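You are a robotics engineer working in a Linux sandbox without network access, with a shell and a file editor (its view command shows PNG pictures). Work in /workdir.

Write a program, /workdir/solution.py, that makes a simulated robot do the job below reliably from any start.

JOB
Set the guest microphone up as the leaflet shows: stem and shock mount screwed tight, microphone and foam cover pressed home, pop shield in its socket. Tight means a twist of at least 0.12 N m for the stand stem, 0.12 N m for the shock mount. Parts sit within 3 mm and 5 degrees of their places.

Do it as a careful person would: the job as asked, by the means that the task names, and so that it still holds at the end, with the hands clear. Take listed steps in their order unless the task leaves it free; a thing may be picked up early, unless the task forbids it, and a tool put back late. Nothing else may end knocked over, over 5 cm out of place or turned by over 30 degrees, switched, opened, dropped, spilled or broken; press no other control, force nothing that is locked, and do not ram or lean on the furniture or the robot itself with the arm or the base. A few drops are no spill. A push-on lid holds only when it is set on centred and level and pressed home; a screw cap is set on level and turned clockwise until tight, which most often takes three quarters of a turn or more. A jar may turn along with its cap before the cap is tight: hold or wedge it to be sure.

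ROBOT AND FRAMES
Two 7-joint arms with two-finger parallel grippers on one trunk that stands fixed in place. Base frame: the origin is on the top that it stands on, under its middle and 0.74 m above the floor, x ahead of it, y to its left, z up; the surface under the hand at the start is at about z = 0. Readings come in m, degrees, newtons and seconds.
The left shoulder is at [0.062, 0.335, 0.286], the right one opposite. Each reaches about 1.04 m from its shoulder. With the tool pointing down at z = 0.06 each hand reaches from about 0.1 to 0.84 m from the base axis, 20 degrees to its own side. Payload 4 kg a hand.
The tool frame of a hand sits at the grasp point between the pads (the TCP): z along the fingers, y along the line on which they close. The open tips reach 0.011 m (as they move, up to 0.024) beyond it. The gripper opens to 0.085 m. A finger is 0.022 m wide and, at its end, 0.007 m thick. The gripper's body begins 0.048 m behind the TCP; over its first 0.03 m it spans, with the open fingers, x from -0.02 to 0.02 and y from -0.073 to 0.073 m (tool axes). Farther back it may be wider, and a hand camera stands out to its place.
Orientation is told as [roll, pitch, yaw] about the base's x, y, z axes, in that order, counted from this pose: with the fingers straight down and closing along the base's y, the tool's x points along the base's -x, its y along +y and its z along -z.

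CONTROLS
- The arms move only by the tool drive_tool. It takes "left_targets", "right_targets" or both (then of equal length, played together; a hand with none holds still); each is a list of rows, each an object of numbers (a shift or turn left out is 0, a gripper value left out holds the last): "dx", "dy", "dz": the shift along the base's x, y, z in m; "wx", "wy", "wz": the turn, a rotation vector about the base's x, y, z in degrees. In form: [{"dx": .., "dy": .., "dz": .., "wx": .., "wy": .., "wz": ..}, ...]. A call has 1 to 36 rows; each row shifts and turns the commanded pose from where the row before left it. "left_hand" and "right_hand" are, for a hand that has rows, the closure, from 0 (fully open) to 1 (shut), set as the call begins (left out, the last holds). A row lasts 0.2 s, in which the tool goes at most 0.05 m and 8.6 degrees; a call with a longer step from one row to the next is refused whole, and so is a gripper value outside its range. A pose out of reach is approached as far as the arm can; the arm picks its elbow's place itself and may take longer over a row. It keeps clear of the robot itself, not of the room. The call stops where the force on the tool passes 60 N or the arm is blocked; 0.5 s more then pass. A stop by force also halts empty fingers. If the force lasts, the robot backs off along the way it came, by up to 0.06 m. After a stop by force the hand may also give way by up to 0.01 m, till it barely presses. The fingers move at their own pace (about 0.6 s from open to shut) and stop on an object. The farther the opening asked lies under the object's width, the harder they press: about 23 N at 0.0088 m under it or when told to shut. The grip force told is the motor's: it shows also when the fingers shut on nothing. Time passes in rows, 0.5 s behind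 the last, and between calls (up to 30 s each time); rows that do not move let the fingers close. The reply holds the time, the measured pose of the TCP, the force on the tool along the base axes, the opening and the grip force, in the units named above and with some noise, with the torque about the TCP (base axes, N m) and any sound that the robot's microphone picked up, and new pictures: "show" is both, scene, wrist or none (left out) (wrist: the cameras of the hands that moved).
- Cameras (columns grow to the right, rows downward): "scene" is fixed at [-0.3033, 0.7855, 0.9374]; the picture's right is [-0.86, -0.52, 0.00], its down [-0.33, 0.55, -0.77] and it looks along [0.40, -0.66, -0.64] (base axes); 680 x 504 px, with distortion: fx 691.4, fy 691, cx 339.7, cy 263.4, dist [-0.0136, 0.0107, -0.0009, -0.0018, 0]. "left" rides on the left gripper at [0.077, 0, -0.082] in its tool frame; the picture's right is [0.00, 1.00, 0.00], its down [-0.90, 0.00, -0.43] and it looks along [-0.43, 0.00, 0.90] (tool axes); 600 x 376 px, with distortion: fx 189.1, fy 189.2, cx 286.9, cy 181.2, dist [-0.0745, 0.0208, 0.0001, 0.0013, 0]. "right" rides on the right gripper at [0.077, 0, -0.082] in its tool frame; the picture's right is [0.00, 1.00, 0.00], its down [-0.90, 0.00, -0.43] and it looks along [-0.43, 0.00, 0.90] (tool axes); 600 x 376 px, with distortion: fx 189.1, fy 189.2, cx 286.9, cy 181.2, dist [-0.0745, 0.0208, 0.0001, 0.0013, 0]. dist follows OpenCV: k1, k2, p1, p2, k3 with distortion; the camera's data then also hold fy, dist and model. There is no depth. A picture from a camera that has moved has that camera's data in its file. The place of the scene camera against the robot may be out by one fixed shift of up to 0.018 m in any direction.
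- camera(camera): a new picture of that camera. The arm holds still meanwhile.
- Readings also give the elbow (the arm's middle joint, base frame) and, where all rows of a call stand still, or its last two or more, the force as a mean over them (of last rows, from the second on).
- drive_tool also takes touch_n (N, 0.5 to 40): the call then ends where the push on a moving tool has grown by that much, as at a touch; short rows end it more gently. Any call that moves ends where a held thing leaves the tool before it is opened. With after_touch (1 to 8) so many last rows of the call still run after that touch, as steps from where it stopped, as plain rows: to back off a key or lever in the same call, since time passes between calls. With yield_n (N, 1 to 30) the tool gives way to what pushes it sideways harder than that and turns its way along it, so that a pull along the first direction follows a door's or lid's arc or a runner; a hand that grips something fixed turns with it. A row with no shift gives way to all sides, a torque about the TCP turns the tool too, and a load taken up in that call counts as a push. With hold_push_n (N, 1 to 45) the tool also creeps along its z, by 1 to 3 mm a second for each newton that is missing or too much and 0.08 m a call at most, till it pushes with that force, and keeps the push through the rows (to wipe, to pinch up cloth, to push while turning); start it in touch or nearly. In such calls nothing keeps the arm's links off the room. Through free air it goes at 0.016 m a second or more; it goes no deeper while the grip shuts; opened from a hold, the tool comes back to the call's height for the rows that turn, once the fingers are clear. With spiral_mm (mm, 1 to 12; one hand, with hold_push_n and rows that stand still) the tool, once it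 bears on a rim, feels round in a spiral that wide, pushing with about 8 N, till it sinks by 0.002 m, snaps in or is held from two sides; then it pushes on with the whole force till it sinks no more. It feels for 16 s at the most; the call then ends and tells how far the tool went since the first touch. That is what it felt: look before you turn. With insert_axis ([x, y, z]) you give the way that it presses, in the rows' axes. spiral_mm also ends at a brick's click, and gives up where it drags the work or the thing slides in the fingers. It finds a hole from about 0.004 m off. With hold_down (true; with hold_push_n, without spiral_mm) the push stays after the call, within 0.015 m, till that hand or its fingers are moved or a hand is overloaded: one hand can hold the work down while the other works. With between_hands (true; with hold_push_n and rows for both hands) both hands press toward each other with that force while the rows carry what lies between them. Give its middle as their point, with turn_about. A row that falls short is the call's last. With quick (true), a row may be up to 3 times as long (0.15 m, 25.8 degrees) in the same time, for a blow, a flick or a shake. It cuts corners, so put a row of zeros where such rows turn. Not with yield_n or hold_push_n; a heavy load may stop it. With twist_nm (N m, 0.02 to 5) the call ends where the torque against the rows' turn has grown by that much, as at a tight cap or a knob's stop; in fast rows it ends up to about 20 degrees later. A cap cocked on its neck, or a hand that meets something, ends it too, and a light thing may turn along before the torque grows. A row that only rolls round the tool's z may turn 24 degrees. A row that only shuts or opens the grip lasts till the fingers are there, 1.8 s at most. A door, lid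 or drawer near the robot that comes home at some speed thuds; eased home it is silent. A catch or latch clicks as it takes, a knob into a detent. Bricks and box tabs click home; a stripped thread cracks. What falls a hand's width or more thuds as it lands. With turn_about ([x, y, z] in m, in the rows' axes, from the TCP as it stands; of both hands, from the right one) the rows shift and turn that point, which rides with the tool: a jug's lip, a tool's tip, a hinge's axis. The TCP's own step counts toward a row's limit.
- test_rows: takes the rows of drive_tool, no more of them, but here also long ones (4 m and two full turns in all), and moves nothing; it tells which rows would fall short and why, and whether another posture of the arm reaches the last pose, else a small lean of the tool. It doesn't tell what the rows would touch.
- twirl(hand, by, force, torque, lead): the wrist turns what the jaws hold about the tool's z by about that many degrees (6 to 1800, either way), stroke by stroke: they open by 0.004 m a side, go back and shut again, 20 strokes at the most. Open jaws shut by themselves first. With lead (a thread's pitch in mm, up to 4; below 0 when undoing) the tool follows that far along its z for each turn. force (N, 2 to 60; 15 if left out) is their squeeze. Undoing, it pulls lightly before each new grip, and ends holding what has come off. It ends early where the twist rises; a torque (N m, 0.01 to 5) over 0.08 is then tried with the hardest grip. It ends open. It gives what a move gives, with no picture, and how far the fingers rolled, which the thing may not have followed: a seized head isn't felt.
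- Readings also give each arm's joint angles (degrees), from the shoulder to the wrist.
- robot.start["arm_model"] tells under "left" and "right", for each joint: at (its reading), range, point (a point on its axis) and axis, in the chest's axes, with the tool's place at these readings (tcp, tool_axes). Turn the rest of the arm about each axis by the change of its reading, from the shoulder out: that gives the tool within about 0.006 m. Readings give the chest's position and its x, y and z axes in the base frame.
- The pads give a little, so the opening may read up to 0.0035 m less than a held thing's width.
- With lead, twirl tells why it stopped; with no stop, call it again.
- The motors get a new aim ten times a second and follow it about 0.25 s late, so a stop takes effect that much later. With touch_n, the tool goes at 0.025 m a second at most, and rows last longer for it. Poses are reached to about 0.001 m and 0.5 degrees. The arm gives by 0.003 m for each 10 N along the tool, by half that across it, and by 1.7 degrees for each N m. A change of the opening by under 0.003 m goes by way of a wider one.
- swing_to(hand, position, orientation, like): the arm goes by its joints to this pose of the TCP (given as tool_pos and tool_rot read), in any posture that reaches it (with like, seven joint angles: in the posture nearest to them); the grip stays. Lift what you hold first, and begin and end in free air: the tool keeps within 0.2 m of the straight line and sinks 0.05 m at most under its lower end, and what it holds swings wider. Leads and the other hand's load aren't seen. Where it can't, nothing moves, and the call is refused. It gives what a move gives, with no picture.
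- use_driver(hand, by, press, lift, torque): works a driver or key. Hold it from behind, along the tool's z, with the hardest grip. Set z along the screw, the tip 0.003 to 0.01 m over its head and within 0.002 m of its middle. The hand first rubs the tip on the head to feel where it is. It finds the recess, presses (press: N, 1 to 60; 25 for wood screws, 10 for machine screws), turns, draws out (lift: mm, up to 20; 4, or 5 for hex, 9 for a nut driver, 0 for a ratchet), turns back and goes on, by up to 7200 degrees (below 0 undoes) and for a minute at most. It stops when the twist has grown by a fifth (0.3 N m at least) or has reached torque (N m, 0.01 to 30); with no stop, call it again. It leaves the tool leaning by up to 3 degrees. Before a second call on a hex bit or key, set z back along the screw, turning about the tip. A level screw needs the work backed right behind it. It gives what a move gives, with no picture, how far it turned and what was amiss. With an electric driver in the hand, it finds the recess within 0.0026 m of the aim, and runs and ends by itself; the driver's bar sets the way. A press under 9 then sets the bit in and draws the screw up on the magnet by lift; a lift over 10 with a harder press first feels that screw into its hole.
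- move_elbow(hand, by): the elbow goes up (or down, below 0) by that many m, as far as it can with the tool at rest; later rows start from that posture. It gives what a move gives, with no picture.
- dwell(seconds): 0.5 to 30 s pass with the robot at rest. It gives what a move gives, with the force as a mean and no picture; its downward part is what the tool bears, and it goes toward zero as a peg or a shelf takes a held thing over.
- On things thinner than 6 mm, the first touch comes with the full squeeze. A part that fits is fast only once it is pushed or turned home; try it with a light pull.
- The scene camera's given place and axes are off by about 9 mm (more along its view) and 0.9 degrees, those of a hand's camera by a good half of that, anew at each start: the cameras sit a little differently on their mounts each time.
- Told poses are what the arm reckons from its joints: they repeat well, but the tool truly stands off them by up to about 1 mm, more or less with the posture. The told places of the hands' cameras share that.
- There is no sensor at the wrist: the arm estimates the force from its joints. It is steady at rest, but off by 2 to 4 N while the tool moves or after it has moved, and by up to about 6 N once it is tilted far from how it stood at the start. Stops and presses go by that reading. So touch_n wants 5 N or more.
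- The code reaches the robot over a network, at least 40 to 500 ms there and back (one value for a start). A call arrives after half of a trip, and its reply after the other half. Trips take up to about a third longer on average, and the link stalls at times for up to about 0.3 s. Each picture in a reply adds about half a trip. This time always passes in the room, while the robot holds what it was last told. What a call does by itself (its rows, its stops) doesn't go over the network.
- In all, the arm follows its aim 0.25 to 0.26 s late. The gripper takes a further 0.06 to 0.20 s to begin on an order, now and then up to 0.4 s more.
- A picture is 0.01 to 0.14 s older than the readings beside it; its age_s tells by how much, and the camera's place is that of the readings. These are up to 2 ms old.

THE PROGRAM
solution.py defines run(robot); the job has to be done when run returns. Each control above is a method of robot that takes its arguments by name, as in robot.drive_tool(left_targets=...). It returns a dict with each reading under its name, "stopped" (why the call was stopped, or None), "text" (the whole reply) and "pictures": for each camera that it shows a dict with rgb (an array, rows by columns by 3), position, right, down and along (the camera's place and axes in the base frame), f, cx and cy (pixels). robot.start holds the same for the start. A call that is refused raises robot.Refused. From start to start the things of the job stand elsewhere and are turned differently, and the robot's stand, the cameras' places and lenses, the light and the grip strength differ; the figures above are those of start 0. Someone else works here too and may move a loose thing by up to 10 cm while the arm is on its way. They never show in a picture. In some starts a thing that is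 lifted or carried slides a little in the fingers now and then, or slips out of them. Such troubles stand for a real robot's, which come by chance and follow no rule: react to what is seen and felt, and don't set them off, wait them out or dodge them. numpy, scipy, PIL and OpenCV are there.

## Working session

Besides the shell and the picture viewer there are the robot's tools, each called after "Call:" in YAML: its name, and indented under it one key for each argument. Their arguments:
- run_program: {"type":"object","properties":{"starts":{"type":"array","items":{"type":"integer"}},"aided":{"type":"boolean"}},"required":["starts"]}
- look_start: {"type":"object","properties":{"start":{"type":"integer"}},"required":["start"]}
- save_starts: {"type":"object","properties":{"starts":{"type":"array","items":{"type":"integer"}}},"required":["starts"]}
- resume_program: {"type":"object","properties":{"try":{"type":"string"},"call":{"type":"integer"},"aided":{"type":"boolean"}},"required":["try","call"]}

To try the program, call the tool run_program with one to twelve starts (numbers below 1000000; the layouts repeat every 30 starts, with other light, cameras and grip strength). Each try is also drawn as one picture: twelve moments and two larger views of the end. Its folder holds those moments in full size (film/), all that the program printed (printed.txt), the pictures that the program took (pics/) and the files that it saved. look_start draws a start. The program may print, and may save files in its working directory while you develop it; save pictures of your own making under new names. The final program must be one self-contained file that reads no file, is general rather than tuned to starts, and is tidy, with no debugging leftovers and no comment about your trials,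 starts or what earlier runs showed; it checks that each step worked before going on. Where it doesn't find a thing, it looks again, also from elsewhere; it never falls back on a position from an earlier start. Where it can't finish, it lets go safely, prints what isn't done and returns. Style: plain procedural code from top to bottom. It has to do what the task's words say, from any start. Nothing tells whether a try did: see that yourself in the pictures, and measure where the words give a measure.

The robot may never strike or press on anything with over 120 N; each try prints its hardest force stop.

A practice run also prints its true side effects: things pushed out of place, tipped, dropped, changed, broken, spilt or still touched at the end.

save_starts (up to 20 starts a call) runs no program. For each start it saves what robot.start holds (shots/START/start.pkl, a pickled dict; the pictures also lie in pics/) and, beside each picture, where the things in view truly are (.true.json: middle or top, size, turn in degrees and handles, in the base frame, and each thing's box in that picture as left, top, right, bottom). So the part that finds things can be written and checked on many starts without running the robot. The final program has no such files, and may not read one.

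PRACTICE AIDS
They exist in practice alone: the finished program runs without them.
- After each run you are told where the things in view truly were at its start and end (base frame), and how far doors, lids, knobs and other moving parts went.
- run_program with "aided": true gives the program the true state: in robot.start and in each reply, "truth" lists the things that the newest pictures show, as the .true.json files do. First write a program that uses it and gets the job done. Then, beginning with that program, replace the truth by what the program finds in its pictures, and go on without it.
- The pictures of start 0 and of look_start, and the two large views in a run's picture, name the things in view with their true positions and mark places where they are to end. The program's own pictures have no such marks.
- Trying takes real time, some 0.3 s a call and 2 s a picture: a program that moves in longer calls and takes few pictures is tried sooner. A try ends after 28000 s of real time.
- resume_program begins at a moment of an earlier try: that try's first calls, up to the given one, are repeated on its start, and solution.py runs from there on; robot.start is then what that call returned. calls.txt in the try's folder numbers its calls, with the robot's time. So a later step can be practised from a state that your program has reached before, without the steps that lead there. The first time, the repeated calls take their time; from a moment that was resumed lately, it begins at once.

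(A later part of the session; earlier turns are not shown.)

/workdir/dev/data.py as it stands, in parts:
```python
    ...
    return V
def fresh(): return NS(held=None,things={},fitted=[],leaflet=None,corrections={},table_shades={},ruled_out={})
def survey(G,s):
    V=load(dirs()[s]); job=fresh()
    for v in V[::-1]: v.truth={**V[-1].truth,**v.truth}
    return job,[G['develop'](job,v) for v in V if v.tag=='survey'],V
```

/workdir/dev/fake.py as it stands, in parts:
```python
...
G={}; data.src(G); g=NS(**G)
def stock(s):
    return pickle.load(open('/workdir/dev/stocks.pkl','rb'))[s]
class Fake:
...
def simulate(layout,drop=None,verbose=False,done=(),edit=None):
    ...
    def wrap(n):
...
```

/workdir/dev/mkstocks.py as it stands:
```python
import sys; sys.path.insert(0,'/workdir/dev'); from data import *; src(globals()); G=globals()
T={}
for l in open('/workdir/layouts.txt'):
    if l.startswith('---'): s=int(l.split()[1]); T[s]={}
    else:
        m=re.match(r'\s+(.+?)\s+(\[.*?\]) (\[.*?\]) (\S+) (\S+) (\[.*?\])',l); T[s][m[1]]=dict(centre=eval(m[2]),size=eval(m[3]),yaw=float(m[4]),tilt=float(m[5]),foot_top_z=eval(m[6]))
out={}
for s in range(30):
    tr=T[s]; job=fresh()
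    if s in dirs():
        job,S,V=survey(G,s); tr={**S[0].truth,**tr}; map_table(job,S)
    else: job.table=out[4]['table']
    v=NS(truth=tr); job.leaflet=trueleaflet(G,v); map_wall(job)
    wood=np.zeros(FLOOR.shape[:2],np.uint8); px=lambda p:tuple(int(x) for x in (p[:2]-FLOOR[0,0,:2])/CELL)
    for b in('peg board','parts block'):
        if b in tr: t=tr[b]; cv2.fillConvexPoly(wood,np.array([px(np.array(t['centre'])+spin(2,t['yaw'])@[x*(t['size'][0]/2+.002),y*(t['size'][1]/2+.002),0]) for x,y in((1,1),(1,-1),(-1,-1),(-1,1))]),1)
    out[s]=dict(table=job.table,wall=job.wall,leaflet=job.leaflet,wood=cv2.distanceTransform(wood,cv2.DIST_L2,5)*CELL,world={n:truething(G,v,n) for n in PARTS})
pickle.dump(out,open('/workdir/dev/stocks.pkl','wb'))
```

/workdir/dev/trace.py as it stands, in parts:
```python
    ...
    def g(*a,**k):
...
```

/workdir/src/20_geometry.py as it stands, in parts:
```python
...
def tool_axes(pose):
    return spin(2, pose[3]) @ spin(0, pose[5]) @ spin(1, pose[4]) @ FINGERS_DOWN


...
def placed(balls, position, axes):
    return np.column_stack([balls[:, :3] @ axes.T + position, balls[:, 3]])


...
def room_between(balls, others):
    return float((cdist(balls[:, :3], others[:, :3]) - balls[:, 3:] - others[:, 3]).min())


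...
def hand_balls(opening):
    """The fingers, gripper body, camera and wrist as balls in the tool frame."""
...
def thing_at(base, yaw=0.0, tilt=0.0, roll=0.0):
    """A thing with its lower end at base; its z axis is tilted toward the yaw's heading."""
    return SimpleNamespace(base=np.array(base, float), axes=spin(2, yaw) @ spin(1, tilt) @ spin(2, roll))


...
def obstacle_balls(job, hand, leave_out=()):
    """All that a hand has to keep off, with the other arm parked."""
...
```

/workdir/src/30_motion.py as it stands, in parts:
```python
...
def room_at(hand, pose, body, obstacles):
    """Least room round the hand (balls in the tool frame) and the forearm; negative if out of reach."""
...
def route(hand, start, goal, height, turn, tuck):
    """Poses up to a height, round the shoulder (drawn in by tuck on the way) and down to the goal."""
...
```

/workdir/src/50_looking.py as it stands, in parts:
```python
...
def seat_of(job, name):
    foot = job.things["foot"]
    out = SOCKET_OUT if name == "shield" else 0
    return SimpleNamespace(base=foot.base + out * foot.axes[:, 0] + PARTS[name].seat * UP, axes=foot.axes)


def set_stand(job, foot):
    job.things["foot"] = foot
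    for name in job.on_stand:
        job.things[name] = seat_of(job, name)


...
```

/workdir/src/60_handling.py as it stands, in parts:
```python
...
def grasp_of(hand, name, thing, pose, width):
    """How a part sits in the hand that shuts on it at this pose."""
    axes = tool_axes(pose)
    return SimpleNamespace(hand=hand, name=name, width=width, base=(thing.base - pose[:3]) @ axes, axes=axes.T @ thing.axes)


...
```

```bash
cd /workdir && sed -i 's/^def survey(G,s)/def surveyed(G,s)/; s/fitted=\[\]/on_stand=[]/' dev/data.py && sed -i 's/=survey(G,s)/=surveyed(G,s)/' dev/*.py && python dev/mkstocks.py && export OMP_NUM_THREADS=1 OPENBLAS_NUM_THREADS=1 && (timeout 550 python dev/fake.py $(seq 0 14) > /tmp/a.txt 2>&1 & timeout 550 python dev/fake.py $(seq 15 29) > /tmp/b.txt 2>&1; wait; cat /tmp/a.txt /tmp/b.txt)
```

```text
0 t598 cpu15 t:stemR0 t:mountR0 t:micL15 s t:micL0 t:foamL0 !travel:no free way for the lex13 t:shieldR15
1 t581 cpu7 t:stemR0 t:mountR0 t:micL15 s t:micL0 t:foamR0 t:shieldR15
2 t489 cpu6 t:stemR0 t:mountR0 t:micR0 t:foamR0 t:shieldR15
3 t577 cpu11 t:stemR0 t:mountR0 t:micL15 s !travel:no free way for the lex8 s t:micL0 t:foamL0 t:shieldR15
4 t584 cpu5 t:stemL0 t:mountR0 t:micR0 t:foamL0 t:shieldR15
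5 t616 cpu9 t:stemL15 s t:stemL0 t:mountL15 s t:mountL0 t:micR15 s t:micR0 t:foamR0 t:shieldR15
6 t561 cpu9 t:stemR0 t:mountR15 s t:mountR0 t:micR45 s t:micR0 t:foamR0 t:shieldR15
7 t549 cpu13 !travel:no free way for the le t:stemL15 s t:stemL0 t:mountL0 t:micL0 !travel:no free way for the lex12 t:foamL0 t:shieldR15
8 t547 cpu8 t:stemR0 t:mountR0 t:micL0 !travel:no free way for the lex4 t:foamL0 t:shieldR15
9 t684 cpu12 !travel:no free way for the lex2 t:stemL15 s t:stemR0 t:mountL30 s t:mountR0 t:micR0 t:foamR0 t:shieldR15 !travel:the right hand cannot x8 s !set_down:no way to do it within !travel:the right hand cannot  Not done: shield (the right hand cannot rise).
10 t533 cpu6 t:stemL0 t:mountR0 t:micR0 t:foamR0 t:shieldL15
11 t554 cpu7 t:stemR0 t:mountR0 t:micL21 s t:micL0 t:foamL0 t:shieldL15
12 t547 cpu7 t:stemR0 t:mountR15 s t:mountR0 t:micL0 t:foamL0 t:shieldL15
13 t560 cpu7 t:stemL0 t:mountL0 t:micL15 s t:micL0 t:foamR0 t:shieldR15
14 t578 cpu8 t:stemR15 s t:stemR0 t:mountR0 t:micL0 t:foamL0 t:shieldR15
15 t1571 cpu43 t:stemL0 s t:stemR0 t:mountL0 s t:mountR0 t:micL15 s t:micL15 s t:micL15 s t:micL15 s t:micL15 s !fetch:the mic could not be t t:micL15 s t:micL15 s t:micL15 s t:micL15 s t:micL15 s !fetch:the mic could not be t t:micL15 s t:micL15 s t:micL15 s t:micL15 s t:micL15 s !fetch:the mic could not be t t:micL15 s t:micL15 s t:micL15 s  Not done: mic, foam, shield (the mic could not be taken in a way that fits).
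16 t617 cpu7 t:stemR0 s t:stemL0 t:mountL0 t:micR0 t:foamL0 t:shieldR15
17 t599 cpu8 t:stemR0 s t:stemL0 t:mountL0 t:micL0 t:foamL15 s t:foamL0 t:shieldR15
18 t605 cpu9 t:stemR0 t:mountR0 t:micL15 s t:micL0 t:foamL0 t:shieldR15
19 t512 cpu9 t:stemL0 t:mountL0 t:micL0 t:foamL0 !travel:no free way for the lex4 t:shieldR15
20 t515 cpu39 t:stemL0 t:mountR15 s t:mountR0 t:micL30 s !travel:no free way for the lex8 s !travel:no free way for the lex8 s !travel:no free way for the lex8 s !travel:no free way for the lex8 s !travel:no free way for the lex8 s !travel:no free way for the lex8 s !travel:no free way for the lex8 s !travel:no free way for the lex8 s !travel Not done: mic, foam, shield (no free way for the left hand).
21 t578 cpu6 t:stemR0 t:mountR0 t:micL15 s t:micL0 t:foamR0 t:shieldR15
22 t553 cpu6 !travel:no free way for the le t:stemL0 t:mountR0 t:micR0 t:foamR0 t:shieldL15
23 t600 cpu6 t:stemR0 t:mountL30 s t:mountL0 t:micL0 t:foamR0 t:shieldR15
24 t598 cpu5 t:stemL0 t:mountR0 t:micR0 t:foamL0 t:shieldR15
25 t568 cpu5 t:stemL0 t:mountL0 t:micR0 t:foamL0 t:shieldR15
26 t468 cpu43 t:stemR15 s t:stemR15 s t:stemR0 t:mountR15 s t:mountL33 s !travel:no free way for the lex8 s !travel:no free way for the lex8 s !travel:no free way for the lex8 s !travel:no free way for the lex8 s !travel:the left hand cannot rx8 s !travel:the left hand cannot rx8 s !travel:the left hand cannot rx8 s !travel:the left hand cann Not done: mount, mic, foam, shield (the left hand cannot rise).
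27 t567 cpu9 t:stemL0 t:mountL30 s t:mountL0 t:micL0 t:foamL15 s t:foamL0 t:shieldL15
28 t562 cpu7 t:stemR0 t:mountL15 s t:mountL0 t:micL0 t:foamL0 t:shieldL15
29 t567 cpu7 t:stemR0 t:mountR0 t:micL15 s t:micL0 t:foamL0 t:shieldR15
```

```bash
cd /workdir && cat > dev/f1.py <<'E'
from fake import *
np.set_printoptions(precision=3,suppress=True,linewidth=200)
seen=set()
def verbose(n,job,a,e):
    if n!='travel' or (L,len(seen)>=2) in seen: return
    hand,goal=a[0],np.array(a[1]); start=job.aim[hand]
    key=(L,tuple(start.round(2)))
    if key in seen or sum(k[0]==L for k in seen)>1: return
    seen.add(key)
    body=G['body_of'](job,hand); obs=G['obstacle_balls'](job,hand)
    print(L,e,job.held and job.held.name,'start',start,round(g.room_at(hand,start,body,obs),3),'goal',goal,round(g.room_at(hand,goal,body,obs),3))
    turn=g.wrap(goal[3]-start[3]); ends=[max(g.room_at(hand,p,body,obs),0) for p in (start,goal)]
    for h in (0.2,0.3,0.4):
        for w in (turn,turn-np.copysign(360,turn)):
            P=g.route(hand,start,goal,h,w,0)
            if P is None: print('   ',h,round(w),None); continue
            r=np.array([g.room_at(hand,p,body,obs) for p in P]); k=r.argmin(); print('   ',h,round(w),len(P),'min',round(r[k],3),'at',k,P[k])
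for L in map(int,sys.argv[1:]): simulate(L,verbose=verbose)
E
cd dev && export OMP_NUM_THREADS=1 OPENBLAS_NUM_THREADS=1 && timeout 500 python f1.py 0 3 7 9 20 22
```

```text
0 no free way for the left hand foam start [ 0.199 -0.363  0.079 60.     0.     0.   ] 0.004 goal [ 0.179 -0.265  0.36  60.     0.     0.   ] -0.03
    0.2 0 13 min -0.031 at 11 [ 0.182 -0.279  0.337 60.     0.     0.   ]
    0.2 -360 None
    0.3 0 13 min -0.032 at 11 [ 0.18  -0.27   0.345 60.     0.     0.   ]
    0.3 -360 None
    0.4 0 18 min -0.034 at 16 [ 0.177 -0.255  0.38  60.     0.     0.   ]
    0.4 -360 None
0 no free way for the left hand foam start [ 0.199 -0.363  0.109 60.     0.     0.   ] 0.003 goal [ 0.179 -0.265  0.36  60.     0.     0.   ] -0.03
    0.2 0 12 min -0.031 at 10 [ 0.182 -0.279  0.337 60.     0.     0.   ]
    0.2 -360 None
    0.3 0 12 min -0.032 at 10 [ 0.18  -0.27   0.345 60.     0.     0.   ]
    0.3 -360 None
    0.4 0 17 min -0.034 at 15 [ 0.177 -0.255  0.38  60.     0.     0.   ]
    0.4 -360 None
3 no free way for the left hand mic start [  0.117  -0.239   0.14  188.    -15.      0.   ] 0.016 goal [  0.117  -0.239   0.401 188.    -15.      0.   ] -0.005
    0.2 0 11 min -0.005 at 10 [  0.117  -0.239   0.401 188.    -15.      0.   ]
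    0.2 -360 None
    0.3 0 11 min -0.005 at 10 [  0.117  -0.239   0.401 188.    -15.      0.   ]
    0.3 -360 None
    0.4 0 11 min -0.005 at 10 [  0.117  -0.239   0.401 188.    -15.      0.   ]
    0.4 -360 None
7 no free way for the left hand None start [ 0.28  0.17  0.4  -0.    0.    0.  ] 0.06 goal [0.26  0.489 0.117 0.    0.    0.   ] 0.06
    0.2 0 None
    0.2 -360 None
    0.3 0 None
    0.3 -360 None
    0.4 0 None
    0.4 -360 None
7 no free way for the left hand mic start [ 0.088 -0.201  0.14   8.     0.     0.   ] 0.003 goal [ 0.088 -0.201  0.402  8.     0.     0.   ] -0.012
    0.2 0 11 min -0.012 at 10 [ 0.088 -0.201  0.402  8.     0.     0.   ]
    0.2 -360 None
    0.3 0 11 min -0.012 at 10 [ 0.088 -0.201  0.402  8.     0.     0.   ]
    0.3 -360 None
    0.4 0 11 min -0.012 at 9 [ 0.088 -0.201  0.4    8.     0.     0.   ]
    0.4 -360 None
9 no free way for the left hand None start [ 0.28  0.17  0.4  -0.    0.    0.  ] 0.06 goal [0.223 0.544 0.117 0.    0.    0.   ] 0.06
    0.2 0 None
    0.2 -360 None
    0.3 0 None
    0.3 -360 None
    0.4 0 None
    0.4 -360 None
9 the right hand cannot rise shield start [   0.172   -0.234    0.26  -171.     -15.       0.   ] 0.024 goal [  0.032   0.214   0.268  25.    -15.      0.   ] 0.018
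    0.2 -164 None
    0.2 196 34 min -0.01 at 30 [  0.076   0.178   0.267   7.182 -15.      0.   ]
    0.3 -164 None
    0.3 196 38 min -0.007 at 32 [  0.076   0.178   0.3     7.182 -15.      0.   ]
    0.4 -164 None
    0.4 196 44 min -0.006 at 35 [  0.076   0.178   0.4     7.182 -15.      0.   ]
20 no free way for the left hand mic start [  0.161  -0.379   0.14  224.    -30.      0.   ] 0.011 goal [  0.157  -0.349   0.394 224.    -30.      0.   ] -0.003
    0.2 0 11 min -0.003 at 10 [  0.157  -0.349   0.394 224.    -30.      0.   ]
    0.2 -360 None
    0.3 0 11 min -0.003 at 10 [  0.157  -0.349   0.394 224.    -30.      0.   ]
    0.3 -360 None
    0.4 0 13 min -0.004 at 9 [  0.157  -0.349   0.4   224.    -30.      0.   ]
    0.4 -360 None
20 no free way for the left hand mic start [  0.161  -0.379   0.17  224.    -30.      0.   ] 0.009 goal [  0.157  -0.349   0.394 224.    -30.      0.   ] -0.003
    0.2 0 10 min -0.003 at 9 [  0.157  -0.349   0.394 224.    -30.      0.   ]
    0.2 -360 None
    0.3 0 10 min -0.003 at 9 [  0.157  -0.349   0.394 224.    -30.      0.   ]
    0.3 -360 None
    0.4 0 12 min -0.004 at 8 [  0.157  -0.349   0.4   224.    -30.      0.   ]
    0.4 -360 None
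22 no free way for the left hand None start [ 0.28  0.17  0.4  -0.    0.    0.  ] 0.06 goal [0.357 0.492 0.117 0.    0.    0.   ] 0.06
    0.2 0 None
    0.2 -360 None
    0.3 0 None
    0.3 -360 None
    0.4 0 None
    0.4 -360 None
```

```bash
cd /workdir && awk '/^---/{s=$2} $0!~/^---/ && $0!~/ 0 \[[-0-9., ]*\] *$/ {print s,$0}' layouts.txt; cat > dev/f2.py <<'E'
from fake import *
S=stock(0); job=NS(things={'foot':g.thing_at([0.3,0,0],0)},on_stand=['stem','mount','mic','foam'],leaflet=None,boards=np.zeros((0,4)),wall=np.zeros((0,4)))
g.set_stand(job,job.things['foot']); seat=g.seat_of(job,'shield'); obs=g.obstacle_balls(job,'right')
for h in (0.202,0.208,0.214):
  for lean in (0,15,30,45):
    pose=np.array([*(seat.base+h*g.UP),90,lean,0]); gr=g.grasp_of('right','shield',seat,pose,0.01)
    print(h,lean,[round(g.room_between(g.placed(g.hand_balls(o),pose[:3],g.tool_axes(pose)),obs),4) for o in (0.01,0.02,0.028)])
E
cd dev; python f2.py
```

```text
5     stand stem           [0.332, 0.282, 0.012] [0.023, 0.023, 0.072] -171.0 90 [-0.005, 0.028] 
6     guest microphone     [0.148, -0.327, 0.019] [0.038, 0.037, 0.115] -176.0 90 [-0.006, 0.044] 
11     guest microphone     [0.419, -0.134, 0.019] [0.038, 0.037, 0.115] 143.0 90 [-0.007, 0.045] 
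26     shock mount          [0.068, 0.197, 0.027] [0.055, 0.055, 0.048] 37.0 90 [-0.012, 0.065] 
26     stand stem           [0.137, 0.025, 0.012] [0.023, 0.023, 0.072] -51.0 90 [-0.002, 0.025] 
0.202 0 [0.0081, 0.0034, -0.0002]
0.202 15 [0.0077, 0.0039, 0.0004]
0.202 30 [0.0066, 0.0052, 0.0022]
0.202 45 [0.0063, 0.0042, 0.0011]
0.208 0 [0.01, 0.0057, 0.0025]
0.208 15 [0.0103, 0.006, 0.0029]
0.208 30 [0.0111, 0.0069, 0.004]
0.208 45 [0.0103, 0.0072, 0.004]
0.214 0 [0.0129, 0.009, 0.0063]
0.214 15 [0.013, 0.0091, 0.0065]
0.214 30 [0.0133, 0.0095, 0.0069]
0.214 45 [0.0137, 0.0093, 0.0061]
```

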